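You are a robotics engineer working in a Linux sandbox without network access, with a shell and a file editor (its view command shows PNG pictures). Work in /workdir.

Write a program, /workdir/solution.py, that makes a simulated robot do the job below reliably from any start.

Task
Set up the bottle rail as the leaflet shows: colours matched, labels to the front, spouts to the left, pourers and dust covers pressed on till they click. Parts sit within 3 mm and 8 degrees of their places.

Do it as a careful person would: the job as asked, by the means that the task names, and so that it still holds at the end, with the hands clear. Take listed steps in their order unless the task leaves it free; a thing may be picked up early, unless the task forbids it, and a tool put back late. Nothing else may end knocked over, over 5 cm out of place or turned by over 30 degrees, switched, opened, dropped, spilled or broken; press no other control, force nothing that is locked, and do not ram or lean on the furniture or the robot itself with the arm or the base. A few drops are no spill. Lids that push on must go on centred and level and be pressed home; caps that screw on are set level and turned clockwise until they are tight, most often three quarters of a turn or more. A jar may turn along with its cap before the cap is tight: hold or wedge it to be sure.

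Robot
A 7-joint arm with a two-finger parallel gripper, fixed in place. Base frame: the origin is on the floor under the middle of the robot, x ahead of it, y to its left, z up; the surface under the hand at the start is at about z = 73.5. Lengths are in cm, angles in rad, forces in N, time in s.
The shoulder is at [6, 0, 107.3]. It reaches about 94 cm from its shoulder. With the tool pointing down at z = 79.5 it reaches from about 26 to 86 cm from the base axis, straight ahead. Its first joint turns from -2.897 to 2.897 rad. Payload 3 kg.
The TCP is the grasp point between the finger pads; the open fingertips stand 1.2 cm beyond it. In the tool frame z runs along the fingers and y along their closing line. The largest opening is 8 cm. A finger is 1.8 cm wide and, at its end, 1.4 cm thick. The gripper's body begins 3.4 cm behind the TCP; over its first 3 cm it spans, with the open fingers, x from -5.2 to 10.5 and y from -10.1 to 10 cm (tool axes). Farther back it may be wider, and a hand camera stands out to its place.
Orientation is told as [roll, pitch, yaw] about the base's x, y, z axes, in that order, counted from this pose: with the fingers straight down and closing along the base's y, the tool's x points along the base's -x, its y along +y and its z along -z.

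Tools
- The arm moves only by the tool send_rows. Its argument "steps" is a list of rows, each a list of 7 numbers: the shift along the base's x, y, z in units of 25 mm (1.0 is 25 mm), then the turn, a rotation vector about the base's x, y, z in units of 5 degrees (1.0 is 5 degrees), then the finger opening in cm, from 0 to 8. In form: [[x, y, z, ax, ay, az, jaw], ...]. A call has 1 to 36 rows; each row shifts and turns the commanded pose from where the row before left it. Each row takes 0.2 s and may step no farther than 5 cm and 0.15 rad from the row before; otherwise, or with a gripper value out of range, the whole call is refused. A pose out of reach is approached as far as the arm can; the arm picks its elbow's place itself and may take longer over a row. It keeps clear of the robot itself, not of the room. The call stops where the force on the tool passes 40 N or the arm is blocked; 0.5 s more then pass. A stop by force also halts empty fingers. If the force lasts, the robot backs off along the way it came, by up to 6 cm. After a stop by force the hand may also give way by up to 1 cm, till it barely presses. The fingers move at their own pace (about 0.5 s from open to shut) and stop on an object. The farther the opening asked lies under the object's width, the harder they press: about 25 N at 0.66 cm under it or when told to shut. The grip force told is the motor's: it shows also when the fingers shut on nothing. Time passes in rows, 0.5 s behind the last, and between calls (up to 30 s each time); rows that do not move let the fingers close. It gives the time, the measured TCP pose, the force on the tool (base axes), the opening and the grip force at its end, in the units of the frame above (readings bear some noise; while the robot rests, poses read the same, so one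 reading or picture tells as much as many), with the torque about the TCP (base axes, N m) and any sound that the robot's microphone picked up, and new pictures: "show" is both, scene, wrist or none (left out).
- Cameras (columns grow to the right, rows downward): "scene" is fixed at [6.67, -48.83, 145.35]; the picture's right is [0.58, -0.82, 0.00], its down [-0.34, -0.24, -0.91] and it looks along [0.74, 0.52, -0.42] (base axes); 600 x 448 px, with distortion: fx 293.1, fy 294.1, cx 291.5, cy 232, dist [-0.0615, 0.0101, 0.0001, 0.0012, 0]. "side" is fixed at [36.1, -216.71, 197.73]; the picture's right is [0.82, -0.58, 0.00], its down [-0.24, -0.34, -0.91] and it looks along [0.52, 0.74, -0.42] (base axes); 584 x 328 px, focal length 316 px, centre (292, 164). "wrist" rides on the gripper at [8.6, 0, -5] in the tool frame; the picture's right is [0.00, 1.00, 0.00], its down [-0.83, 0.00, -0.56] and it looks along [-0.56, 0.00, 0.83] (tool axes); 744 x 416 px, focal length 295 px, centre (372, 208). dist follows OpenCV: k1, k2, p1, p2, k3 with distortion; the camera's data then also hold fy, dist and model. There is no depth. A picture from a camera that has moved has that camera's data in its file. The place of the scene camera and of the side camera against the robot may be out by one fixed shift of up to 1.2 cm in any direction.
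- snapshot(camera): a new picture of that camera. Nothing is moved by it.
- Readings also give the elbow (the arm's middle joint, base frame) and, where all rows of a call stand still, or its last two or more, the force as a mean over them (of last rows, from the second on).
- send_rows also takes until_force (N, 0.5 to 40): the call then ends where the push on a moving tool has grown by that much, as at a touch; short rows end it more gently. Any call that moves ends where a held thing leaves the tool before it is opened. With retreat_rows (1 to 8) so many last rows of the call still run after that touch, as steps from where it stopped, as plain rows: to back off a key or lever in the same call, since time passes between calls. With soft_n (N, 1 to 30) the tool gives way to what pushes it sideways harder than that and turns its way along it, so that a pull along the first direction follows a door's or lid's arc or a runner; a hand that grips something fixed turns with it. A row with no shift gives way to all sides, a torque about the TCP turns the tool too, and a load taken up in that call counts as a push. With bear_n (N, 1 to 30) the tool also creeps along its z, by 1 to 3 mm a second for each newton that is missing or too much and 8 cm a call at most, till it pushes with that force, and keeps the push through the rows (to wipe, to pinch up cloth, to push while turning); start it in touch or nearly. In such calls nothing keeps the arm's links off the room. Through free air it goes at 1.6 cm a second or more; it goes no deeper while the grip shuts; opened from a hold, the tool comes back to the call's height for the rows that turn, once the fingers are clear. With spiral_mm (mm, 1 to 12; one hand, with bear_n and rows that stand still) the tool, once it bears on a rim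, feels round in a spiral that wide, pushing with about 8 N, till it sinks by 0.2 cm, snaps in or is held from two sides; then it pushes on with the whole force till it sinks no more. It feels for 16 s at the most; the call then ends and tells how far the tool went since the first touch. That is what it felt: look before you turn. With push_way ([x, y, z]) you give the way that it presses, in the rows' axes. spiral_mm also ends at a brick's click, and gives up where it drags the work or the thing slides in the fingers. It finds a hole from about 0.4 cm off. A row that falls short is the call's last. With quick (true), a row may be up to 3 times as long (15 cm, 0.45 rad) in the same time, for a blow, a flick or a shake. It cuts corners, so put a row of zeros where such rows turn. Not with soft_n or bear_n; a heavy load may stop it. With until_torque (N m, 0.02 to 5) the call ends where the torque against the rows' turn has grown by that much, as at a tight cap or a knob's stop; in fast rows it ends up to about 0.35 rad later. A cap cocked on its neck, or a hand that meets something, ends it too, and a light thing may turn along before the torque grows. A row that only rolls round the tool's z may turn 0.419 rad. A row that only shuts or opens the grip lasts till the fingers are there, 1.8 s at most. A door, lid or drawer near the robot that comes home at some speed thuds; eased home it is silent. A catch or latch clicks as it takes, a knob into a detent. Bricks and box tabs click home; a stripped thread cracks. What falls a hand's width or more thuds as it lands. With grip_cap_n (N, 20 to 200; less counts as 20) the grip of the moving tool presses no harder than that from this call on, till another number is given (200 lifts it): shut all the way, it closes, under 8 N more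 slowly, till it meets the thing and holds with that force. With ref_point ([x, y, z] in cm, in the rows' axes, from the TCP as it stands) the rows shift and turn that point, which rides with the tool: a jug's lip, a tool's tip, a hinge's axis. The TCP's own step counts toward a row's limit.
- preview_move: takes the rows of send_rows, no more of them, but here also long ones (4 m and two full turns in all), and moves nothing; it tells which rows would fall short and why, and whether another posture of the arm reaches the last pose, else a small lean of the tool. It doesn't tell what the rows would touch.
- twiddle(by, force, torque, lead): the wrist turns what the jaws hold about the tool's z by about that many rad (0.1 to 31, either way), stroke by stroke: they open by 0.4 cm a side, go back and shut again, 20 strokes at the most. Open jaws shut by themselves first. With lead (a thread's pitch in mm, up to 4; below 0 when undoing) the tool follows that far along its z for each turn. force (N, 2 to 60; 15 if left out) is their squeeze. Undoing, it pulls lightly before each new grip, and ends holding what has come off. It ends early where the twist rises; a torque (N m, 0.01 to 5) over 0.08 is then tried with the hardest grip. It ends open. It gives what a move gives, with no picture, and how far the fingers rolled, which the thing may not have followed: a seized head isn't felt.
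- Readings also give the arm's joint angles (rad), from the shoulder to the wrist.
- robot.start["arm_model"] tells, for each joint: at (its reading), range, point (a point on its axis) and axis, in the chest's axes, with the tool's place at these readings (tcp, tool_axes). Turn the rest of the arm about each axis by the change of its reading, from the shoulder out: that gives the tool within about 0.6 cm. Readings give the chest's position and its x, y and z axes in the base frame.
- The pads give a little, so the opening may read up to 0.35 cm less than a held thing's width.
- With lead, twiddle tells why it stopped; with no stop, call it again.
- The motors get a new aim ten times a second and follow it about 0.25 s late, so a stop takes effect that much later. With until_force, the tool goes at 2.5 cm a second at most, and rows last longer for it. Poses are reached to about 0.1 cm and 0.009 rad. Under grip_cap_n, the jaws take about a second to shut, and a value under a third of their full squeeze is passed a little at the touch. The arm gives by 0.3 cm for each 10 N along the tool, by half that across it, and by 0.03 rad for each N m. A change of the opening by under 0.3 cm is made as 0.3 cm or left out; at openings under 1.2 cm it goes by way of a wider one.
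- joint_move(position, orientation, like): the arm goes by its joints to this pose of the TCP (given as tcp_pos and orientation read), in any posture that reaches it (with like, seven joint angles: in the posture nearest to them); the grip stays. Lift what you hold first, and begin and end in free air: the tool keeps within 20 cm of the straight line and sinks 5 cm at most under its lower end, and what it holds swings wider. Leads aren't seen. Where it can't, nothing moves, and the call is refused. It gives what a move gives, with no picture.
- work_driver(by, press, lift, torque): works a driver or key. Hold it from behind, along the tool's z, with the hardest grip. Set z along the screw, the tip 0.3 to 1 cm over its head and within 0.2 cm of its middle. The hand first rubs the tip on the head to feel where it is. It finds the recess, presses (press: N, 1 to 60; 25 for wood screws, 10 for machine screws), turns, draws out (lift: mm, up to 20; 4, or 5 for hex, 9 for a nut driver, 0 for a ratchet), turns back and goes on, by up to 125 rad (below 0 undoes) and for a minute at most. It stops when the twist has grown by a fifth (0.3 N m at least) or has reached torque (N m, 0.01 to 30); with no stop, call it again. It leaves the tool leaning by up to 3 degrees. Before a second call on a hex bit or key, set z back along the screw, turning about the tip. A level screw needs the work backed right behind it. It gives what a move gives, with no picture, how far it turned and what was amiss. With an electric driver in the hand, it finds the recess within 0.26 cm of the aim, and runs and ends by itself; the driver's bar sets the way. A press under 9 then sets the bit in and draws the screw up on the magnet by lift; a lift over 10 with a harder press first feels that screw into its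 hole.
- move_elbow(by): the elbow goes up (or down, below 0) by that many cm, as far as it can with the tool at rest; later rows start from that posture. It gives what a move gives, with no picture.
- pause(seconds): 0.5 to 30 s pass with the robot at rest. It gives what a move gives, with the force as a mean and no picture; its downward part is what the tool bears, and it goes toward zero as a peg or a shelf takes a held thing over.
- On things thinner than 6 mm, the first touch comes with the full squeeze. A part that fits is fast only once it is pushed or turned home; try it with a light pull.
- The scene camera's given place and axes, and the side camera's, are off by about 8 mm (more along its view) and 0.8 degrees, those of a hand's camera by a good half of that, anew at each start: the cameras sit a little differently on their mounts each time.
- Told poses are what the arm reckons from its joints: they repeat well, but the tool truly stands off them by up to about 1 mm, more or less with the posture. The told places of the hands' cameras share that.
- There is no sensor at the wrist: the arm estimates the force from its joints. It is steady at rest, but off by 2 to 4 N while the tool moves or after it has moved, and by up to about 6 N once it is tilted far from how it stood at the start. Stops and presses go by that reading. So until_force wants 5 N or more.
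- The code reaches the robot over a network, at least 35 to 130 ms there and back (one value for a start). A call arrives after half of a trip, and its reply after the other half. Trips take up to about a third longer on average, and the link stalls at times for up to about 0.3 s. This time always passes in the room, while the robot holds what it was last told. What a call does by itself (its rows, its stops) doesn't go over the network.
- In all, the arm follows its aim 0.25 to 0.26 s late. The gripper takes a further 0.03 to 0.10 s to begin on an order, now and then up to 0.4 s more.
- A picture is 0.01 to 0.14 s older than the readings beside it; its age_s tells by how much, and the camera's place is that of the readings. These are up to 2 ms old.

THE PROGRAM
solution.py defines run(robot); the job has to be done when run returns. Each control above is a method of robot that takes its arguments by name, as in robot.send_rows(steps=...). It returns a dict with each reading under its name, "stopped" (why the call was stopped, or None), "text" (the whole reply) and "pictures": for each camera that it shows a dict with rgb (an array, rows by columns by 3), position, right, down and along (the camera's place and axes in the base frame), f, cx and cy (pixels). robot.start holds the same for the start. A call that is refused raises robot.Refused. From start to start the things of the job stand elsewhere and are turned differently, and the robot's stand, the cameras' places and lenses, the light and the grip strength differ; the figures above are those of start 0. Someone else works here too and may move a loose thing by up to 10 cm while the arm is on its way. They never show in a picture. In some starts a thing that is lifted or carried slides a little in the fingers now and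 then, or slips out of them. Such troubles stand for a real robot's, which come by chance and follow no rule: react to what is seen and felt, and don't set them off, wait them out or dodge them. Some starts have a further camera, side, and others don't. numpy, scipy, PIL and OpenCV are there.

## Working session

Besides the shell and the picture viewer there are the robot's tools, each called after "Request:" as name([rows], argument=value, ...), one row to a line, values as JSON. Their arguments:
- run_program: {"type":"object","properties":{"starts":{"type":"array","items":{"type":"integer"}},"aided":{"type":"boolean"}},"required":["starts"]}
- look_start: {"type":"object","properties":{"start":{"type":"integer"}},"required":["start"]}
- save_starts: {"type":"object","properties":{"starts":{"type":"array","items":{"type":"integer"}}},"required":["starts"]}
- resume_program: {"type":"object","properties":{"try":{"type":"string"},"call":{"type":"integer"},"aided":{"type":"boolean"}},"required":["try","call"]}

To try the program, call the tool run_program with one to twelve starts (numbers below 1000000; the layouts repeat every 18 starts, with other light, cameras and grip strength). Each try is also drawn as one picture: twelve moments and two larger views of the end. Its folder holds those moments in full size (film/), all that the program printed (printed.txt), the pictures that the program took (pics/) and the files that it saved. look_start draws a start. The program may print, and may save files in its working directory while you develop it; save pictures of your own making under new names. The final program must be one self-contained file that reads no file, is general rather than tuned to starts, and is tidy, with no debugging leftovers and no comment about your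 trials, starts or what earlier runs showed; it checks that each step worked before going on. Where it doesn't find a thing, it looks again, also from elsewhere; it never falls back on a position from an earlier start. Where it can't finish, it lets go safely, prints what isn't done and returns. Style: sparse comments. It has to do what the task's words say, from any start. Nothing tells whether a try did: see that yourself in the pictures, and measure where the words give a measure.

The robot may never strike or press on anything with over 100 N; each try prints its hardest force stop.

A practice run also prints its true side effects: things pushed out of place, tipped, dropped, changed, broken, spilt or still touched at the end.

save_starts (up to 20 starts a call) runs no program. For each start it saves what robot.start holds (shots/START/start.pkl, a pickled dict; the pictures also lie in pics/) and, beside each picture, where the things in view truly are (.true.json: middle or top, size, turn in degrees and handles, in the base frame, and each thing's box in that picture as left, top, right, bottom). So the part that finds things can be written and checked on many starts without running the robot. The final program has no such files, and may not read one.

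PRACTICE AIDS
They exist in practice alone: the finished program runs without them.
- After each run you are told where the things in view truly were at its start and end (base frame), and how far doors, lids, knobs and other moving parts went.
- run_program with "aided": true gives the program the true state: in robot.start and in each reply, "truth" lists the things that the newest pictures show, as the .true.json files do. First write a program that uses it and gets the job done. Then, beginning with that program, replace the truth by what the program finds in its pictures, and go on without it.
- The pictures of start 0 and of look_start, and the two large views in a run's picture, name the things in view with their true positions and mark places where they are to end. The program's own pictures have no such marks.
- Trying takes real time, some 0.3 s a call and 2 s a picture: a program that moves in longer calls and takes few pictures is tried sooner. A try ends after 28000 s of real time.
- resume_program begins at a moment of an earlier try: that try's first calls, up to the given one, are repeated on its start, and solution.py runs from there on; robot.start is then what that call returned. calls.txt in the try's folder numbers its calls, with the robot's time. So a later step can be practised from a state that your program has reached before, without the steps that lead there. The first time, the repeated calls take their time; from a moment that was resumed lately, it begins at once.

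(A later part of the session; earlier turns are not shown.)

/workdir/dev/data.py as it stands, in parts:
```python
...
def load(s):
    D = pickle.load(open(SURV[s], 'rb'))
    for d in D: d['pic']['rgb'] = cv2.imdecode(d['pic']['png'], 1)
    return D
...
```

```bash
cd /workdir; ls; ls src dev; wc -l src/*; cat dev/build.sh; cat src/a_geom.py src/b_view.py
```

```text
dev
pics
runs
shots
solution.py
src
start0
v
dev:
M0.pkl
M1.pkl
M10.pkl
M12.pkl
M14.pkl
M15.pkl
M16.pkl
M17.pkl
M2.pkl
M3.pkl
M4.pkl
M5.pkl
M6.pkl
M7.pkl
M8.pkl
M9.pkl
base.py
build.sh
cal.pkl
cal1.py
calib0.py
col.py
data.py
lay.py
m0.py
par.sh
show.py
sol.py
t1.py
t2.py
t3.py

src:
a_geom.py
b_view.py
c_fit.py
d_find.py
   63 src/a_geom.py
  126 src/b_view.py
  172 src/c_fit.py
  156 src/d_find.py
  517 total
#!/bin/bash
# build.sh [hook]: joins the sources into solution.py
cd /workdir; cat src/[a-z]_*.py > dev/sol.py; cp dev/sol.py solution.py; [ -n "$1" ] && cat "$1" >> solution.py; true
"""Sets up the bottle rail: bottles, neck rings, pourers, dust covers. Lengths in cm, angles in degrees."""
import itertools
import math

import cv2
import numpy as np
from scipy.optimize import least_squares
from scipy.spatial.transform import Rotation as Rot

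X, Y, Z = np.eye(3)
DOWN = np.diag([-1.0, 1.0, -1.0])
SHOULDER = np.array([6.0, 0.0, 107.3])
COLOURS = ('green', 'red', 'blue', 'yellow')


# ---------------------------------------------------------------- geometry

def spin(axis, angle):
    return Rot.from_rotvec(np.multiply(axis, angle), degrees=True).as_matrix()


def tool(yaw=0.0, pitch=0.0, roll=0.0):
    """Hand orientation. At yaw 0 the camera looks along +x; pitch swings the fingers that way."""
    return spin(Z, yaw) @ spin(Y, -pitch) @ spin(X, roll) @ DOWN


def pose(p, R=None):
    T = np.eye(4)
    T[:3, 3] = p
    if R is not None:
        T[:3, :3] = R
    return T


def place(T, points):
    return np.asarray(points, float) @ T[:3, :3].T + T[:3, 3]


def wrap(angle, middle=0.0):
    return (angle - middle + 180) % 360 - 180 + middle


def heading(v):
    return math.degrees(math.atan2(v[1], v[0]))


def norm(v):
    return np.linalg.norm(v, axis=-1)


def ramp(x, low, high):
    return np.clip((x - low) / (high - low), 0, 1)


def corners(xs, ys, zs):
    return np.array(list(itertools.product(xs, ys, zs)), float)


def lying(direction):
    """Orientation whose z axis lies level and points in that direction."""
    return spin(Z, direction) @ spin(Y, 90)


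# ---------------------------------------------------------------- pictures

BOARD_TINT = np.array([0.11, 0.0, -0.21], np.float32)
# hue round the board's own colour, its spread, and the saturation at which the tone begins and is full
TONES = {'red': (0, 40, 0.2, 0.6), 'blue': (118, 35, 0.32, 0.54), 'green': (200, 42, 0.15, 0.45),
         'yellow': (267, 26, 0.16, 0.5), 'grey': (120, 40, 0.07, 0.2)}


class View:
    """A wrist picture with its camera."""

    def __init__(self, picture, hand, opening):
        self.rgb = picture['rgb']
        self.hand, self.opening = hand, opening
        self.f = picture['f']
        self.centre = np.array([picture['cx'], picture['cy']]) - 0.5
        self.size = np.array(self.rgb.shape[1::-1])
        u, _, vt = np.linalg.svd(np.array([picture['right'], picture['down'], picture['along']], float).T)
        self.told = pose(picture['position'], u @ vt)
        self.adjust(np.zeros(6), np.exp(BOARD_TINT - [0.19, 0.0, -0.33]))

    def adjust(self, mount, gains):
        T = self.told @ pose(mount[3:], Rot.from_rotvec(mount[:3]).as_matrix())
        self.o, self.A, self.gains, self.maps = T[:3, 3], T[:3, :3], gains, {}
        return self

    def px(self, points):
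        q = (np.asarray(points, float) - self.o) @ self.A
        return q[..., :2] / np.maximum(q[..., 2:], 0.1) * self.f + self.centre

    def rays(self, uv):
        uv = (np.asarray(uv, float) - self.centre) / self.f
        d = uv @ self.A[:, :2].T + self.A[:, 2]
        return d / norm(d)[..., None]

    def on_plane(self, uv, z):
        d = self.rays(uv)
        return self.o + d * (z - self.o[2]) / np.minimum(d[..., 2:], -1e-3)

    def sample(self, name, uv):
        uv = np.asarray(uv, np.float32)
        grid = uv if uv.ndim == 3 else uv.reshape(-1, 1, 2)
        out = cv2.remap(self.map(name), grid, None, cv2.INTER_LINEAR)
        return out.reshape(uv.shape[:-1] + out.shape[2:])

    def sees(self, points):
        return self.sample('open', self.px(points).clip(-9, 9999)) > 0.99

    def map(self, name):
        if name not in self.maps:
            self.maps[name] = self.make(name).astype(np.float32)
        return self.maps[name]

    def make(self, name):
        if name == 'image':
            return cv2.GaussianBlur(self.rgb.astype(np.float32), (0, 0), 0.6)
        if name == 'log':
            return np.log(self.map('image') * self.gains + 5)
        if name == 'open':
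            mask = np.zeros(self.rgb.shape[:2], np.uint8)
            mask[2:-2, 2:-2] = 1
            w = self.opening / 2
            tip = corners((-1.0, 1.05), (w - 0.1, w + 1.65), (-0.7, 1.3))
            shank = np.r_[corners((-1.1, 1.1), (w + 0.7, w + 1.7), (-0.5,)),
                          corners((-1.4, 1.4), (w + 1.3, w + 3.8), (-3.6,))]
            for part, side in itertools.product((tip, shank), (1, -1)):
                uv = self.px(place(self.hand, part * [1, side, 1]))
                cv2.fillConvexPoly(mask, cv2.convexHull(uv.round().astype(np.int32)), 0)
            return mask
        L = self.map('log')
        if name == 'dark':
            light = L.max(2)
            around = cv2.morphologyEx(light, cv2.MORPH_CLOSE, np.ones((25, 25), np.uint8))
            return ramp(around - light, 0.2, 0.8)
        if name == 'busy':
            dv, du = np.gradient(cv2.GaussianBlur(L, (0, 0), 0.6), axis=(0, 1))
            return ramp(np.sqrt((du * du + dv * dv).mean(2)), 0.012, 0.06)
        u, v = L[..., 0] - L[..., 1] - BOARD_TINT[0], L[..., 2] - L[..., 1] - BOARD_TINT[2]
        hue, spread, low, high = TONES[name]
        off = abs(wrap(np.degrees(np.arctan2(v, u)) - hue))
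        return ramp(np.hypot(u, v), low, high) * ramp(off, spread + 6, spread - 6)


def calibrate(views):
    """Turn and shift of the camera on its mount, from features that the views share."""
    sift = cv2.SIFT_create(contrastThreshold=0.015, enable_precise_upscale=True)
    features = []
    for view in views:
        keys, codes = sift.detectAndCompute(cv2.cvtColor(view.rgb, cv2.COLOR_RGB2GRAY),
                                            view.map('open').astype(np.uint8))
        if len(keys) > 20:
            features.append((view, view.rays([k.pt for k in keys]) @ view.A,
                             np.sqrt(codes / codes.sum(1, keepdims=True))))
    told = np.array([view.told for view, _, _ in features])
    pairs = []
    for (i, (_, a, code_a)), (j, (_, b, code_b)) in itertools.combinations(enumerate(features), 2):
        if norm(told[i, :3, 3] - told[j, :3, 3]) > 4:
            pairs += [(i, j, *a[m.queryIdx], *b[m.trainIdx]) for m, n in cv2.BFMatcher().knnMatch(code_a, code_b, k=2)
                      if m.distance < 0.75 * n.distance]

    def meet(mount, pairs):
        T = told @ pose(mount[3:], Rot.from_rotvec(mount[:3]).as_matrix())
        Ta, Tb = T[pairs[:, 0].astype(int)], T[pairs[:, 1].astype(int)]
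        a = np.einsum('nij,nj->ni', Ta[:, :3, :3], pairs[:, 2:5])
        b = np.einsum('nij,nj->ni', Tb[:, :3, :3], pairs[:, 5:8])
        base = Tb[:, :3, 3] - Ta[:, :3, 3]
        n, ta, tb = np.cross(a, b), np.cross(base, a), np.cross(base, b)
        miss = views[0].f * (base * n).sum(1) / np.hypot(norm(ta), norm(tb))
        return miss, np.minimum((ta * n).sum(1), (tb * n).sum(1)) / ((n * n).sum(1) + 1e-12)

    mount, pairs = np.zeros(6), np.array(pairs).reshape(-1, 8)
    miss, depth = meet(mount, pairs)
    pairs = pairs[(abs(miss) < 25) & (depth > 12) & (depth < 80)]
    key = (pairs[:, 0] * len(views) + pairs[:, 1]).astype(int)
    count = np.bincount(key)[key]
    pairs, weight = pairs[count >= 6], np.minimum(1, np.sqrt(30 / count[count >= 6]))
    if len(pairs) < 100:
        return mount, 0
    for scale in (3, 1, 0.3):
        def residual(mount):
            miss = meet(mount, pairs)[0] / scale
            return weight * np.sign(miss) * np.sqrt(np.log1p(miss ** 2))
        mount = least_squares(residual, mount, x_scale=[0.01] * 3 + [1] * 3).x
    return mount, int((abs(meet(mount, pairs)[0]) < 1).sum())
```

```bash
cd /workdir; cat src/c_fit.py src/d_find.py
```

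```text
# ---------------------------------------------------------------- shapes and their fit to pictures

PITCH = 7.0
BOTTLE_HEIGHT, POCKET_FLOOR, RAIL_HEIGHT, RING_SEAT = 16.5, 0.5, 4.6, 13.4
LABEL = dict(r=2.7, low=4.85, high=10.0, half=74.5)
SPOUT = dict(knee=2.6, rise=2.4, bend=1.05, r=0.36, taper=0.16)
TAG = dict(front=3.3, low=1.1, high=4.15, half=2.9)


class Shape:
    """Surfaces of revolution, each from (r, z) to (r, z), with the tone it shows (or None)."""

    def __init__(self):
        self.faces, self.box = [], np.zeros((0, 3))

    def turned(self, tone, *profile):
        for (r0, z0), (r1, z1) in zip(profile, profile[1:]):
            self.faces.append((tone, r0, z0, r1, z1, np.zeros(3), None))
            r = max(r0, r1)
            self.box = np.r_[self.box, corners((-r, r), (-r, r), (z0, z1))]
        return self

    def patch(self, tone, r, low, high, half, axis=(0, 0, 0)):
        """Part of a cylinder that faces +x and shows from outside only."""
        self.faces.append((tone, r, low, r, high, np.array(axis, float), math.cos(math.radians(half))))
        a = math.radians(half)
        self.box = np.r_[self.box, corners((r * math.cos(a), r), (-r * math.sin(a), r * math.sin(a)), (low, high)) + axis]
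        return self

    def cast(self, origin, rays):
        """Distance along each ray to the first face, and that face's number (-1 for none)."""
        depth, face = np.full(len(rays), np.inf), np.full(len(rays), -1)
        dx, dy, dz = rays.T
        for i, (_, r0, z0, r1, z1, axis, cos) in enumerate(self.faces):
            ox, oy, oz = origin - axis
            if z0 == z1:
                t = (z0 - oz) / (dz + 1e-12)
                hits = [(t, abs(np.hypot(ox + t * dx, oy + t * dy) - (r0 + r1) / 2) <= abs(r1 - r0) / 2)]
            else:
                slope = (r1 - r0) / (z1 - z0)
                r, dr = r0 + slope * (oz - z0), slope * dz
                a, b = dx * dx + dy * dy - dr * dr + 1e-12, ox * dx + oy * dy - r * dr
                square = b * b - a * (ox * ox + oy * oy - r * r)
                root, hits = np.sqrt(abs(square)), []
                for t in ((-b - root) / a, (-b + root) / a)[:1 if cos else 2]:
                    ok = (square > 0) & (abs(oz + t * dz - (z0 + z1) / 2) <= abs(z1 - z0) / 2)
                    hits.append((t, ok & (ox + t * dx >= r0 * cos) if cos else ok))
            for t, ok in hits:
                ok = ok & (t > 0) & (t < depth)
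                depth[ok], face[ok] = t[ok], i
        return depth, face


def rail_shape(order):
    """Origin under the rail's middle; its tags face +x and count as patches of very wide cylinders."""
    shape, r = Shape(), 400.0
    for i, colour in enumerate(order):
        shape.patch(colour, r, TAG['low'], TAG['high'], math.degrees(TAG['half'] / r),
                    (TAG['front'] - r, (i - 1.5) * PITCH, 0))
    return shape


def bottle_shape(colour):
    """Origin under the bottle; the label faces +x."""
    return Shape().patch(colour, **LABEL)


def ring_shape(colour):
    return Shape().turned(colour, (1.5, -0.6), (2.08, -0.6), (2.08, 0.6), (1.5, 0.6), (1.5, -0.6))


def pourer_shape(colour, cork=None):
    """Origin in the collar's middle; the spout rises along +z and bends toward +x."""
    return (Shape().turned(cork, (0, -2.1), (0.85, -2.1), (0.85, -0.52))
            .turned(colour, (0.85, -0.52), (1.57, -0.52), (1.57, 0.52), (1.13, 0.52))
            .turned(None, (1.13, 0.52), (1.13, 0.95), (0.38, 1.25), (0.36, 3.0)))


def cover_shape(wall=None, top='grey', rim='dark'):
    """Origin in the middle of the open end."""
    return (Shape().turned(rim, (1.35, 0), (1.53, 0), (1.53, 0.5), (1.4, 0.5))
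            .turned(wall, (1.4, 0.5), (1.4, 4.85), (1.22, 5.1)).turned(top, (1.22, 5.1), (0, 5.1)))


def outline(shape, T, view):
    """Per tone: points on the edges that the shape should show, their pixels and outward normals."""
    box = view.px(place(T, shape.box))
    low, high = np.maximum(box.min(0) - 4, 0), np.minimum(box.max(0) + 4, view.size - 1)
    if (high - low).min() < 8:
        return
    step = max(1.2, math.sqrt((high - low).prod()) / 50)
    grid = np.stack(np.meshgrid(*(np.arange(a, b, step) for a, b in zip(low, high))), -1)
    origin = (view.o - T[:3, 3]) @ T[:3, :3]
    tones = [face[0] for face in shape.faces] + [None]

    def cast(uv):
        return shape.cast(origin, view.rays(uv) @ T[:3, :3])

    faces = cast(grid.reshape(-1, 2))[1].reshape(grid.shape[:2])
    for tone in sorted(set(tones) - {None}):
        own = np.array([t == tone for t in tones])
        mask = own[faces]
        ends = [(grid[a][mask[a] & ~mask[b]], grid[b][mask[a] & ~mask[b]])
                for s, t in ((np.s_[1:], np.s_[:-1]), (np.s_[:, 1:], np.s_[:, :-1])) for a, b in ((s, t), (t, s))]
        inner, outer = (np.concatenate(e) for e in zip(*ends))
        if not len(inner):
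            continue
        for _ in range(3):
            middle = (inner + outer) / 2
            within = own[cast(middle)[1]][:, None]
            inner, outer = np.where(within, middle, inner), np.where(within, outer, middle)
        uv = (inner + outer) / 2
        depth = cast(np.r_[inner, outer])[0].reshape(2, -1).min(0)
        soft = cv2.GaussianBlur(mask.astype(np.float32), (0, 0), 1.2)
        slope = np.dstack(np.gradient(soft)[::-1])
        normal = -cv2.remap(slope, ((uv - low) / step).astype(np.float32)[:, None], None, cv2.INTER_LINEAR)[:, 0]
        ok = (norm(normal) > 0.03) & (view.sample('open', uv) > 0.99)
        if ok.any():
            yield tone, (view.o + view.rays(uv) * depth[:, None])[ok], uv[ok], normal[ok] / norm(normal[ok])[:, None]


def find_edges(view, tone, uv, normal, reach):
    """How far along each normal the tone ends, in pixels, and how clearly."""
    s = np.arange(-reach - 2, reach + 2.1, 0.5)
    line = uv[:, None] + s[:, None] * normal[:, None]
    total = np.cumsum(view.sample(tone, line), 1)
    drop = (2 * total[:, 4:-4] - total[:, :-8] - total[:, 8:]) / 4
    s = s[4:-4] + 0.25
    best = (drop * (1 - 0.4 * (s / (reach + 1)) ** 2)).argmax(1)
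    shift, clear = s[best], drop[np.arange(len(uv)), best]
    if reach <= 3:
        s = np.arange(-2.5, 2.6, 0.5)
        colours = view.sample('image', uv[:, None] + (shift[:, None] + s)[..., None] * normal[:, None])
        span = colours[:, :1] - colours[:, -1:]
        steps = np.maximum(-(np.diff(colours, axis=1) * span).sum(2), 0) ** 2 + 1e-6
        shift = shift + (steps * (s[1:] - 0.25)).sum(1) / steps.sum(1)
    return shift, clear


def fit(shape, T, views, freedom, reaches=(6, 4, 3, 2), axes=np.eye(3)):
    """Moves the shape onto its edges in the views. freedom: spread of shift and turn along the axes.
    Gives the pose and, for each view, how many edge points were expected and how many were met."""
    spread = np.r_[freedom[:3], np.radians(freedom[3:])]
    moved, counts = np.zeros(6), np.zeros((len(views), 2))
    for reach in reaches:
        rows = []
        for i, view in enumerate(views):
            for tone, points, uv, normal in outline(shape, T, view):
                shift, clear = find_edges(view, tone, uv, normal, reach)
                q = (points - view.o) @ view.A
                g = np.c_[normal, -(normal * q[:, :2]).sum(1) / q[:, 2]] * view.f / q[:, 2:] @ view.A.T
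                rows.append(np.c_[g @ axes, np.cross(points - T[:3, 3], g) @ axes, shift, clear, np.full(len(g), i)])
        if not rows:
            return T, counts * 0
        rows = np.concatenate(rows)
        J, shift, trust = rows[:, :6] * spread, rows[:, 6], ramp(rows[:, 7], 0.1, 0.5)
        x = np.zeros(6)
        for scale in np.geomspace(reach, reach / 4, 5):
            w = 0.1 * trust / (1 + ((shift - J @ x) / scale) ** 2) ** 2
            x = np.linalg.solve(J.T * w @ J + np.eye(6), J.T * w @ shift - moved)
        moved += x
        T = pose(T[:3, 3] + axes @ (x * spread)[:3], Rot.from_rotvec(axes @ (x * spread)[3:]).as_matrix() @ T[:3, :3])
        met = (abs(shift - J @ x) < max(1.2, reach / 4)) & (trust > 0.4)
        which = rows[:, 8].astype(int)
        counts = np.c_[np.bincount(which, minlength=len(views)), np.bincount(which, met, len(views))]
    return T, counts


def merit(counts):
    return counts[:, 1].sum() / (counts[:, 0].sum() + 25)


# ---------------------------------------------------------------- finding things

SLIDE, SLIDE_TURN = (1, 1, 0, 0, 0, 0), (1, 1, 0, 0, 0, 25)
COLLAR_STANDING, COLLAR_LYING = 2.3, 1.6
WIDE = (12, 8, 5, 3, 2)


class Thing:
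    def __init__(self, kind, colour, T, counts=np.zeros((1, 2))):
        self.kind, self.colour, self.T = kind, colour, T
        self.score = merit(counts)
        self.support = counts[:, 1].sum() - 0.3 * counts[:, 0].sum()

    def __str__(self):
        return f'{self.colour} {self.kind}' if self.colour else self.kind

    @property
    def p(self):
        return self.T[:3, 3]

    @property
    def upright(self):
        return self.T[2, 2] > 0.7

    @property
    def shape(self):
        if self.kind == 'pourer':
            return pourer_shape(self.colour, None if self.upright else 'dark')
        if self.kind == 'cover':
            return cover_shape() if self.upright else cover_shape('grey', None)
        return {'bottle': bottle_shape, 'ring': ring_shape}[self.kind](self.colour)

    @property
    def middle(self):
        return place(self.T, self.shape.box.mean(0))

    def refit(self, views, reaches=(6, 4, 3, 2)):
        freedom = SLIDE_TURN if self.kind == 'bottle' or not self.upright else SLIDE
        T, counts = fit(self.shape, self.T, views, freedom, reaches)
        return Thing(self.kind, self.colour, T, counts)


def blobs(view, tone, z, least=0.8, most=45):
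    """Middles of the patches of that tone, taken to lie at height z; sizes in cm2."""
    mask = cv2.morphologyEx(((view.map(tone) > 0.5) * view.map('open')).astype(np.uint8), cv2.MORPH_CLOSE, np.ones((5, 5)))
    _, _, stats, middles = cv2.connectedComponentsWithStats(mask)
    points = view.on_plane(middles[1:], z)
    depth = (points - view.o) @ view.A[:, 2]
    area = stats[1:, cv2.CC_STAT_AREA] * (depth / view.f) ** 2
    return points[(area > least) & (area < most) & (stats[1:, cv2.CC_STAT_AREA] > 25) & (norm(points - view.o) < 48)]


def seeds(views, tone, z, within, gap=1.5, **sizes):
    groups = []
    for point in (p for view in views for p in blobs(view, tone, z, **sizes) if within(p)):
        near = [g for g in groups if norm(np.mean(g, 0) - point) < gap]
        if near:
            near[0].append(point)
        else:
            groups.append([point])
    return [np.mean(g, 0) for g in groups]


def nearest(views, point, count):
    seeing = [v for v in views if v.sees(point + corners((-1, 1), (-1, 1), (0,))).mean() > 0.7]
    return sorted(seeing, key=lambda v: norm(v.o - point))[:count]


def settle(guesses, views, count=4, keep=3):
    """Fits a few guesses at one thing roughly, the best of them finely, and gives the winner."""
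    views = nearest(views, np.mean([g.middle for g in guesses], 0), count)
    rough = sorted((g.refit(views, WIDE[:2]) for g in guesses), key=lambda g: -g.support)
    return max((g.refit(views, WIDE[1:]) for g in rough[:keep]), key=lambda g: g.support)


def find_rail(views, floor):
    """The rail's pose, the order of its tags, and the score."""
    best = None, None, 0.0
    for view in views:
        for tags in itertools.product(*(blobs(view, c, floor + 2.6, least=2.5) for c in COLOURS)):
            order = np.argsort([-p[1] for p in tags])
            tags = np.array(tags)[order]
            along = (tags[3] - tags[0]) / 3
            if abs(norm(along) - PITCH) < 1.0 and norm(np.diff(tags, axis=0) - along).max() < 1.2:
                R = spin(Z, heading(along) - 90)
                names = [COLOURS[i] for i in order]
                T = pose([*(tags.mean(0) - TAG['front'] * R[:, 0])[:2], floor], R)
                T, counts = fit(rail_shape(names), T, [view], (1, 1, 1, 0, 0, 5), WIDE)
                if merit(counts) > best[2]:
                    best = T, names, merit(counts)
    return best


def find_bottle(views, colour, floor, within):
    found = []
    for p in seeds(views, colour, floor + 7.4, within, gap=2.5, least=2):
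        guesses = [Thing('bottle', colour, pose([*(p - 2.3 * spin(Z, a)[:, 0])[:2], floor], spin(Z, a)))
                   for a in range(0, 360, 45)]
        found.append(settle(guesses, views, 5))
    return max((t for t in found if within(t.p) and t.score > 0.3), key=lambda t: t.support, default=None)


def find_small(views, colour, floor, within):
    """The ring and the pourer of one colour, each None if not seen."""
    found = []
    for p in seeds(views, colour, floor + 1.4, within):
        ring = settle([Thing('ring', colour, pose([*p[:2], floor + 0.6]))], views)
        standing = settle([Thing('pourer', colour, pose([*p[:2], floor + COLLAR_STANDING]))], views)
        found += [ring, standing]
        if ring.score < 0.7:
            found.append(settle([Thing('pourer', colour, pose([*p[:2], floor + COLLAR_LYING], lying(a)))
                                 for a in range(0, 360, 45)], views))
    best = {}
    for thing in sorted(found, key=lambda t: -t.score):
        if thing.score > 0.3 and within(thing.p) and all(norm(thing.p - t.p) > 2.5 for t in best.values()):
            best.setdefault(thing.kind, thing)
    return best.get('ring'), best.get('pourer')


def find_covers(views, floor, within):
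    found = [settle([Thing('cover', None, pose([*p[:2], floor]))], views)
             for p in seeds(views, 'grey', floor + 4.6, within, gap=1.0, least=2.5)]
    for p in seeds(views, 'grey', floor + 2.0, within, least=4):
        if all(norm(t.p - p) > 3 for t in found if t.score > 0.5):
            found.append(settle([Thing('cover', None, pose([*(p - 2.8 * spin(Z, a)[:, 0])[:2], floor + 1.52], lying(a)))
                                 for a in range(0, 360, 45)], views))
    covers = []
    for thing in sorted(found, key=lambda t: -t.score):
        if thing.score > 0.3 and within(thing.p) and all(norm(thing.middle - t.middle) > 2.6 for t in covers):
            covers.append(thing)
    return covers


def spout_direction(views, T):
    """Which way the spout of an upright pourer bends, and how clearly that shows."""
    u = np.linspace(0.3, 0.97, 12)
    angles = np.arange(0, 360, 1.5)
    ways = np.array([spin(Z, a)[:, 0] for a in angles])
    line = T[:3, 3] + (SPOUT['knee'] + SPOUT['rise'] * u)[:, None] * T[:3, 2] + SPOUT['bend'] * u[:, None] * ways[:, None]
    score = np.zeros(len(angles))
    for view in views:
        uv = view.px(line)
        along = np.gradient(uv, axis=1)
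        across = along[..., ::-1] * [1, -1] / (norm(along)[..., None] + 1e-9)
        r = ((SPOUT['r'] - SPOUT['taper'] * u) * view.f / ((line - view.o) @ view.A[:, 2]))[..., None]

        def busy(offsets):
            return np.mean([view.sample('busy', uv + across * d) for d in offsets], 0)

        inside = busy([(r + 0.5) * k for k in np.linspace(-1, 1, 7)])
        beside = busy([side * (r + d) for side in (-1, 1) for d in (2, 3, 4)])
        score += ((inside - beside) * view.sees(line)).mean(1) / len(views)
    top = (np.maximum(score - 0.85 * score.max(), 0) * (abs(wrap(angles - angles[score.argmax()])) < 25)) @ ways
    return heading(top), score.max()
```

```bash
cd /workdir; cat dev/base.py; cat dev/data.py; cat dev/t3.py; cat dev/par.sh
```

```text
import math, pickle
import numpy as np, cv2
from scipy.spatial.transform import Rotation as Rot

R0 = np.diag([-1.0, 1.0, -1.0])
UP = np.array([0, 0, 1.0])
def rz(d): return Rot.from_euler('z', d, degrees=True).as_matrix()
def ry(d): return Rot.from_euler('y', d, degrees=True).as_matrix()
def rx(d): return Rot.from_euler('x', d, degrees=True).as_matrix()
def tool(yaw=0, pitch=0, roll=0):
    return rz(yaw) @ ry(-pitch) @ rx(roll) @ R0
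def split(R, p):
    """lean (rotation vector) and unwrapped yaw"""
    z = R[:, 2]; ax = np.cross(-UP, z); n = np.linalg.norm(ax)
    lean = ax / n * math.atan2(n, -z[2]) if n > 1e-9 else np.zeros(3)
    Y = Rot.from_rotvec(-lean).as_matrix() @ R @ R0
    mid = math.degrees(math.atan2(p[1], p[0] - 6)) + 45
    return lean, (math.degrees(math.atan2(Y[1, 0], Y[0, 0])) - mid + 180) % 360 - 180 + mid

class Arm:
    def __init__(s, robot):
        s.robot = robot; s.jaw = 8.0; s.take(robot.start); s.cp, s.cR = s.p, s.R
    def take(s, r):
        s.r = r; s.p = np.array(r['tcp_pos'], float)
        s.R = Rot.from_euler('xyz', r['orientation']).as_matrix() @ R0
        return r
    def go(s, p=None, R=None, jaw=None, v=4.0, w=0.13, hold=0, **kw):
        if jaw is not None: s.jaw = jaw
        p = s.cp if p is None else np.array(p, float); R = s.cR if R is None else R
        (l0, y0), (l1, y1) = split(s.cR, s.cp), split(R, p)
        n = max(1, math.ceil(np.linalg.norm(p - s.cp) / v), math.ceil(math.hypot(np.linalg.norm(l1 - l0), math.radians(y1 - y0)) / w))
        rows = []; Ra = s.cR
        for i in range(1, n + 1):
            Rb = Rot.from_rotvec(l0 + (l1 - l0) * i / n).as_matrix() @ rz(y0 + (y1 - y0) * i / n) @ R0
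            rows.append([float(x) for x in (*((p - s.cp) / n / 2.5), *(Rot.from_matrix(Rb @ Ra.T).as_rotvec(degrees=True) / 5), s.jaw)]); Ra = Rb
        rows += [[0,0,0,0,0,0,s.jaw]] * hold
        for i in range(0, len(rows), 36):
            r = s.take(s.robot.send_rows(steps=rows[i:i+36], **kw))
            if r['stopped']: break
        if r['stopped'] or 'bear_n' in kw or 'soft_n' in kw or np.linalg.norm(s.p - p) > 1.0:
            s.cp, s.cR = s.p, (R if Rot.from_matrix(R @ s.R.T).magnitude() < 0.03 else s.R)
        else: s.cp, s.cR = p, R
        return r
    def exact(s, p, R, **kw):
        s.go(p, R, hold=1, **kw)
        for i in range(2):
            if np.linalg.norm(s.p - p) < 0.05: break
            s.cp = s.cp + 0.7 * (s.p - p); s.go(p, R, hold=1)
    def grip(s, jaw, **kw):
        s.jaw = jaw
        return s.take(s.robot.send_rows(steps=[[0,0,0,0,0,0,jaw]], **kw))
    def snap(s, name=None, cam='wrist'):
        r = s.robot.snapshot(camera=cam)
        pic = r['pictures'][cam]; s.truth = r.get('truth')
        if name: pickle.dump(dict(pic=pic, p=s.p, R=s.R, truth=r.get('truth'), opening=s.r['opening']), open(name + '.pkl', 'wb'))
        return pic
    def tell(s, *keys):
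        print('   ', [(t['name'], t['centre'], t['yaw'], t['tilt'], t['foot_top_z']) for t in s.truth if any(k in t['name'] for k in keys)])
    def say(s, tag=''):
        r = s.r
        known = ('stopped', 'text', 'clock', 'tcp_pos', 'orientation', 'wrist_force', 'torque', 'opening', 'finger_force', 'joint angles', 'elbow', 'chest position', 'chest axes', 'truth', 'pictures')
        print(tag, 't', r['clock'], r['tcp_pos'], r['orientation'], 'F', r['wrist_force'], 'o', r['opening'], r['finger_force'], (r['stopped'] or '')[:60], {k: v for k, v in r.items() if k not in known and not k.startswith(('joints', 'stopped'))})
import pickle, glob, cv2, numpy as np, re
SURV = {int(re.search(r'start(\d+)', f).group(1)): f for f in sorted(glob.glob('/workdir/runs/01[01]_start*/survey.pkl'))}
def load(s):
    D = pickle.load(open(SURV[s], 'rb'))
    for d in D: d['pic']['rgb'] = cv2.imdecode(d['pic']['png'], 1)
    return D
def sheet(out, ims, cols, sc=1, flip=True):
    ims = [cv2.resize(np.ascontiguousarray(i[::-1, ::-1] if flip else i), None, fx=sc, fy=sc, interpolation=cv2.INTER_AREA if sc < 1 else cv2.INTER_CUBIC) for i in ims]
    ims = [i if i.ndim == 3 else np.dstack([i] * 3) for i in ims]
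    while len(ims) % cols: ims.append(ims[0] * 0)
    cv2.imwrite(out, np.vstack([np.hstack(ims[i:i+cols]) for i in range(0, len(ims), cols)])[..., ::-1])
from scipy.spatial.transform import Rotation as Rot
class Cam:
    def __init__(s,d,c):
        pic=d['pic']; u,_,vt=np.linalg.svd(np.array([pic['right'],pic['down'],pic['along']],float).T); A=u@vt
        s.A=A@Rot.from_rotvec(c[:3]).as_matrix(); s.o=np.array(pic['position'])+A@c[3:6]
        s.f=pic['f']; s.c=np.array([pic['cx'],pic['cy']])-0.5; s.rgb=pic['rgb']; s.p=d['p']; s.R=d['R']
    def px(s,P):
        q=(np.asarray(P,float)-s.o)@s.A; return q[...,:2]/q[...,2:]*s.f+s.c
    def ortho(s,o,ex,ey,w,h,k=60,grid=True):
        o,ex,ey=map(lambda v:np.array(v,float),(o,ex,ey))
        u,v=np.meshgrid((np.arange(int(w*k))+.5)/k,(np.arange(int(h*k))+.5)/k)
        uv=s.px(o+u[...,None]*ex+v[...,None]*ey).astype(np.float32)
        im=cv2.remap(s.rgb,uv[...,0],uv[...,1],cv2.INTER_CUBIC)
        if grid:
            for a in range(int(w)+1):
                for b in range(int(h)+1): cv2.drawMarker(im,(a*k,b*k),(255,0,255),cv2.MARKER_CROSS,5)
        return im
    def facing(s,P,half,k=30,grid=False):
        d=np.array(P,float)-s.o; d/=np.linalg.norm(d); ex=np.cross(d,[0,0,1.]); ex/=np.linalg.norm(ex); ey=np.cross(d,ex)
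        return s.ortho(P-half*ex-half*ey,ex,ey,2*half,2*half,k,grid)
def cams(s):
    c=pickle.load(open('/workdir/dev/cal.pkl','rb'))[s]; D=load(s); return D,[Cam(d,c) for d in D]
def truths(D):
    T={}
    for d in D:
        for t in d['truth']: T[(t['name'],round(t['centre'][0]),round(t['centre'][1]))]=t
    return list(T.values())
def views(s, cal=None):
    import sol
    D = load(s); c = pickle.load(open('/workdir/dev/cal.pkl', 'rb'))[s]
    V = [sol.View(d['pic'], sol.pose(d['p'], d['R']), d['opening']) for d in D]
    sh = D[1]['sh']; P = np.array([[x, y, 74.4] for x in (47, 49, 55, 57, 65) for y in np.arange(12, 30, 1.5)]) + sh
    for v in V: v.adjust(c, v.gains)
    b = np.median(np.log(np.vstack([v.sample('image', v.px(P[v.sees(P)])) for v in V[:4] if v.sees(P).any()]) + 1), 0)
    for v in V: v.adjust(c, np.exp(sol.BOARD_TINT - b + b[1]).astype(np.float32))
    return D, V
def overlay(view, items, centre=None, half=50, sc=3):
    """items: (shape, T)"""
    import sol
    uv = view.px(centre if centre is not None else items[0][1][:3, 3]).clip(-500, 1500); x0, y0 = int(uv[0] - half), int(uv[1] - half)
    M = np.array([[sc, 0, -(x0 - 0.5) * sc - 0.5], [0, sc, -(y0 - 0.5) * sc - 0.5]], float)
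    im = cv2.warpAffine(view.rgb, M, (2 * half * sc, 2 * half * sc), flags=cv2.INTER_CUBIC)
    for shape, T in items:
        for tone, P, uv, n in sol.outline(shape, T, view):
            sh, cl = sol.find_edges(view, tone, uv, n, 2)
            for q, a, b in list(zip(uv, sh, cl))[::2]:
                q = M @ [*q, 1]; cv2.circle(im, (int(q[0] * 16), int(q[1] * 16)), 12, (255, 0, 255) if abs(a) < 1.2 and b > 0.26 else (0, 255, 255), -1, cv2.LINE_AA, 4)
    return im
def tones(v):
    im = np.zeros(v.rgb.shape) + v.rgb.mean(2, keepdims=True) * 0.3
    for n, c in dict(green=(0, 255, 0), red=(255, 0, 0), blue=(0, 60, 255), yellow=(255, 255, 0)).items(): im += v.map(n)[..., None] * c
    return im.clip(0, 255).astype(np.uint8)
import sys,time; sys.path.insert(0,'/workdir/dev')
from data import *; from sol import *
np.set_printoptions(precision=2,suppress=True,linewidth=200)
K=dict(gin='green',rum='red',vodka='blue',tequila='yellow')
w=sys.argv[1]
for s in sorted(SURV)[int(sys.argv[2])::2]:
    D,V=views(s); T=truths(D); sh=D[1]['sh']; t0=time.time(); o=f'{s}:'
    def within(p):
        q=p-sh; return 42<q[0]<79 and -25<q[1]<63.5 and not (q[0]>67.5 and 4<q[1]<34)
    def tr(name): return [t for t in T if name in t['name']]
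    if 'r' in w:
        U=View(D[1]['pic'],pose(D[1]['p'],D[1]['R']),8); R,n,m=find_rail([U],74.4); o+=f' rail {R[:3,3]-sh-[71.8,19,74.4]} {"".join(c[0] for c in n)} {m:.2f}'
    if 'b' in w:
        for k,c in K.items():
            t=tr(k)[0]; f=find_bottle([V[i] for i in (12,13,16,17)],c,74.4,within)
            o+=f' {c[0]} none' if f is None else f' {c[0]} {norm(f.p[:2]-t["centre"][:2]):.2f} {wrap(heading(f.T[:,0])-t["yaw"]+90):.0f}° m{f.score:.2f}'
    if 's' in w:
        U=[V[i] for i in (0,3,5,6,7,8)]
        for c in COLOURS:
            r,p=find_small(U,c,74.4,within); t=tr(c+' neck')[0]
            o+=f' | {c[0]} '+('noring' if r is None else f'{norm(r.p[:2]-t["centre"][:2]):.2f} m{r.score:.2f}'); t=tr(c+' pourer')[0]
            if p is None: o+=' nopourer'; continue
            o+=f' {"S" if p.upright else "L"}{"" if p.upright==(t["tilt"]<10) else "!!"} {norm(place(p.T,[0,0,1.5])[:2]-t["centre"][:2]):.2f} m{p.score:.2f}'
            if p.upright: a,m=spout_direction(nearest(U,p.p,4),p.T); o+=f' {wrap(a-t["yaw"]-180):.0f}°({m:.2f})'
    if 'c' in w:
        F=find_covers([V[i] for i in (0,12,14,15,19)],74.4,within); o+=f' {len(F)} covers'
        for f in F:
            m=place(f.T,[0,0,2.55]); t=min(tr('cover'),key=lambda t:norm(m-t['centre']))
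            o+=f' | {"S" if f.upright else "L"}{"" if f.upright==(t["tilt"]<10) else "!!"} {norm((m-t["centre"])[:2]):.2f} m{f.score:.2f}'+('' if f.upright else f' {wrap(heading(f.T[:,2])-t["yaw"]+90):.0f}°')
    print(o,f'{time.time()-t0:.0f}s',flush=True)
#!/bin/bash
export OMP_NUM_THREADS=1 OPENBLAS_NUM_THREADS=1
python3 "$@" 0 > /tmp/o0.txt 2>&1 & python3 "$@" 1 > /tmp/o1.txt 2>&1; wait; cat /tmp/o0.txt /tmp/o1.txt
```

View /workdir/start0/pics/000_scene.png

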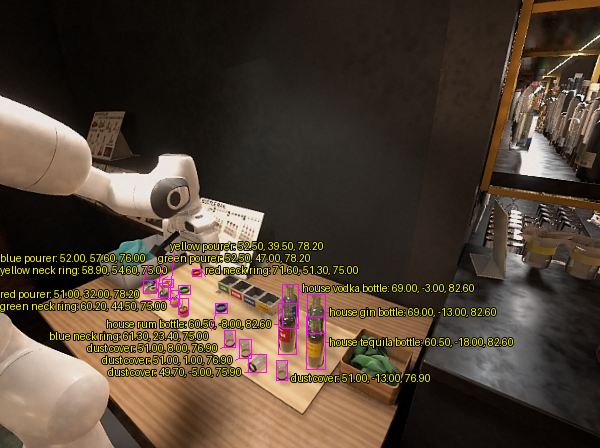

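```bash
cd /workdir; cat dev/lay.py; ls v | head -80; ls runs; ls shots/0 shots/0/pics; python3 -c "
import json;d=json.load(open('shots/0/pics/000_scene.true.json'))
for t in (d if isinstance(d,list) else d.get('things',d)): print(t)
"
```

```text
import json,glob
for s in range(18):
    T={}
    for f in glob.glob(f'shots/{s}/pics/*.true.json'):
        for t in json.load(open(f))['things']:
            T[(t['name'],tuple(t['centre']))]=t
    rail=[t for t in T.values() if 'rail' in t['name']]
    d=(rail[0]['centre'][0]-72,rail[0]['centre'][1]-19) if rail else (0,0)
    print('==',s,'shift',[round(x,1) for x in d], 'names',len(T))
    for key in ('bottle','ring','pourer','cover'):
        print('   ',key,' '.join(f"{t['name'].replace('house ','').split()[0][:3]}({t['centre'][0]-d[0]:.1f},{t['centre'][1]-d[1]:.1f}{','+str(int(t['yaw'])) if key!='ring' else ''}{' L' if t['tilt']>20 else ''})" for t in T.values() if key in t['name'] and 'rail' not in t['name']))
    if s==0: print([ (t['name'],t['centre'],t['size']) for t in T.values() if not any(k in t['name'] for k in ('ring','pourer','cover'))])
a.png
b.png
o1.txt
o2.txt
w0.png
w1.png
w2.png
002_start5
003_start0
004_start0
005_start7
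006_start0
007_start0
008_start0
009_start0
010_start0
010_start1
010_start2
010_start3
010_start4
010_start5
010_start6
010_start7
010_start8
011_start10
011_start12
011_start14
011_start15
011_start16
011_start17
011_start2
011_start9
shots/0:
pics
start.pkl

shots/0/pics:
000_scene.json
000_scene.png
000_scene.true.json
000_side.json
000_side.png
000_side.true.json
000_wrist.json
000_wrist.png
000_wrist.true.json
{'name': 'house gin bottle', 'centre': [69.0, -13.0, 82.6], 'size': [5.4, 5.4, 16.5], 'yaw': -78.0, 'tilt': 0, 'foot_top_z': [74.4, 90.9], 'box': [307, 294, 325, 333]}
{'name': 'green neck ring', 'centre': [60.2, 44.5, 75.0], 'size': [4.2, 4.2, 1.2], 'yaw': 33.0, 'tilt': 0, 'foot_top_z': [74.4, 75.6], 'box': [178, 285, 190, 294]}
{'name': 'house rum bottle', 'centre': [60.5, -8.0, 82.6], 'size': [5.4, 5.4, 16.5], 'yaw': -110.0, 'tilt': 0, 'foot_top_z': [74.4, 90.9], 'box': [278, 303, 296, 354]}
{'name': 'red neck ring', 'centre': [71.6, 51.3, 75.0], 'size': [4.2, 4.2, 1.2], 'yaw': -172.0, 'tilt': 0, 'foot_top_z': [74.4, 75.6], 'box': [192, 269, 201, 276]}
{'name': 'house vodka bottle', 'centre': [69.0, -3.0, 82.6], 'size': [5.4, 5.4, 16.5], 'yaw': -65.0, 'tilt': 0, 'foot_top_z': [74.4, 90.9], 'box': [282, 284, 298, 328]}
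{'name': 'blue neck ring', 'centre': [61.3, 23.4, 75.0], 'size': [4.2, 4.2, 1.2], 'yaw': 58.0, 'tilt': 0, 'foot_top_z': [74.4, 75.6], 'box': [215, 303, 227, 313]}
{'name': 'house tequila bottle', 'centre': [60.5, -18.0, 82.6], 'size': [5.4, 5.4, 16.5], 'yaw': -98.0, 'tilt': 0, 'foot_top_z': [74.4, 90.9], 'box': [306, 317, 325, 369]}
{'name': 'yellow neck ring', 'centre': [58.9, 54.6, 75.0], 'size': [4.2, 4.2, 1.2], 'yaw': -110.0, 'tilt': 0, 'foot_top_z': [74.4, 75.6], 'box': [162, 279, 173, 287]}
{'name': 'green pourer', 'centre': [52.5, 47.0, 78.2], 'size': [3.2, 3.2, 7.2], 'yaw': -50.0, 'tilt': 0, 'foot_top_z': [74.6, 81.8], 'box': [158, 283, 168, 297]}
{'name': 'dust cover', 'centre': [51.0, 8.0, 76.9], 'size': [3.1, 3.0, 5.1], 'yaw': -90.0, 'tilt': 0, 'foot_top_z': [74.4, 79.5], 'box': [224, 330, 235, 347]}
{'name': 'red pourer', 'centre': [51.0, 32.0, 78.2], 'size': [3.2, 3.2, 7.2], 'yaw': -150.0, 'tilt': 0, 'foot_top_z': [74.6, 81.8], 'box': [178, 298, 188, 314]}
{'name': 'dust cover', 'centre': [51.0, 1.0, 76.9], 'size': [3.1, 3.0, 5.1], 'yaw': -90.0, 'tilt': 0, 'foot_top_z': [74.4, 79.5], 'box': [239, 339, 251, 358]}
{'name': 'blue pourer', 'centre': [52.0, 57.6, 76.0], 'size': [3.2, 3.2, 7.2], 'yaw': -164.0, 'tilt': 90, 'foot_top_z': [74.4, 77.6], 'box': [143, 280, 156, 293]}
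{'name': 'dust cover', 'centre': [49.7, -5.0, 75.9], 'size': [3.1, 3.0, 5.1], 'yaw': 87.0, 'tilt': 90, 'foot_top_z': [74.4, 77.4], 'box': [248, 354, 266, 372]}
{'name': 'yellow pourer', 'centre': [52.5, 39.5, 78.2], 'size': [3.2, 3.2, 7.2], 'yaw': -15.0, 'tilt': 0, 'foot_top_z': [74.6, 81.8], 'box': [170, 290, 179, 304]}
{'name': 'dust cover', 'centre': [51.0, -13.0, 76.9], 'size': [3.1, 3.0, 5.1], 'yaw': -90.0, 'tilt': 0, 'foot_top_z': [74.4, 79.5], 'box': [276, 360, 287, 380]}
```

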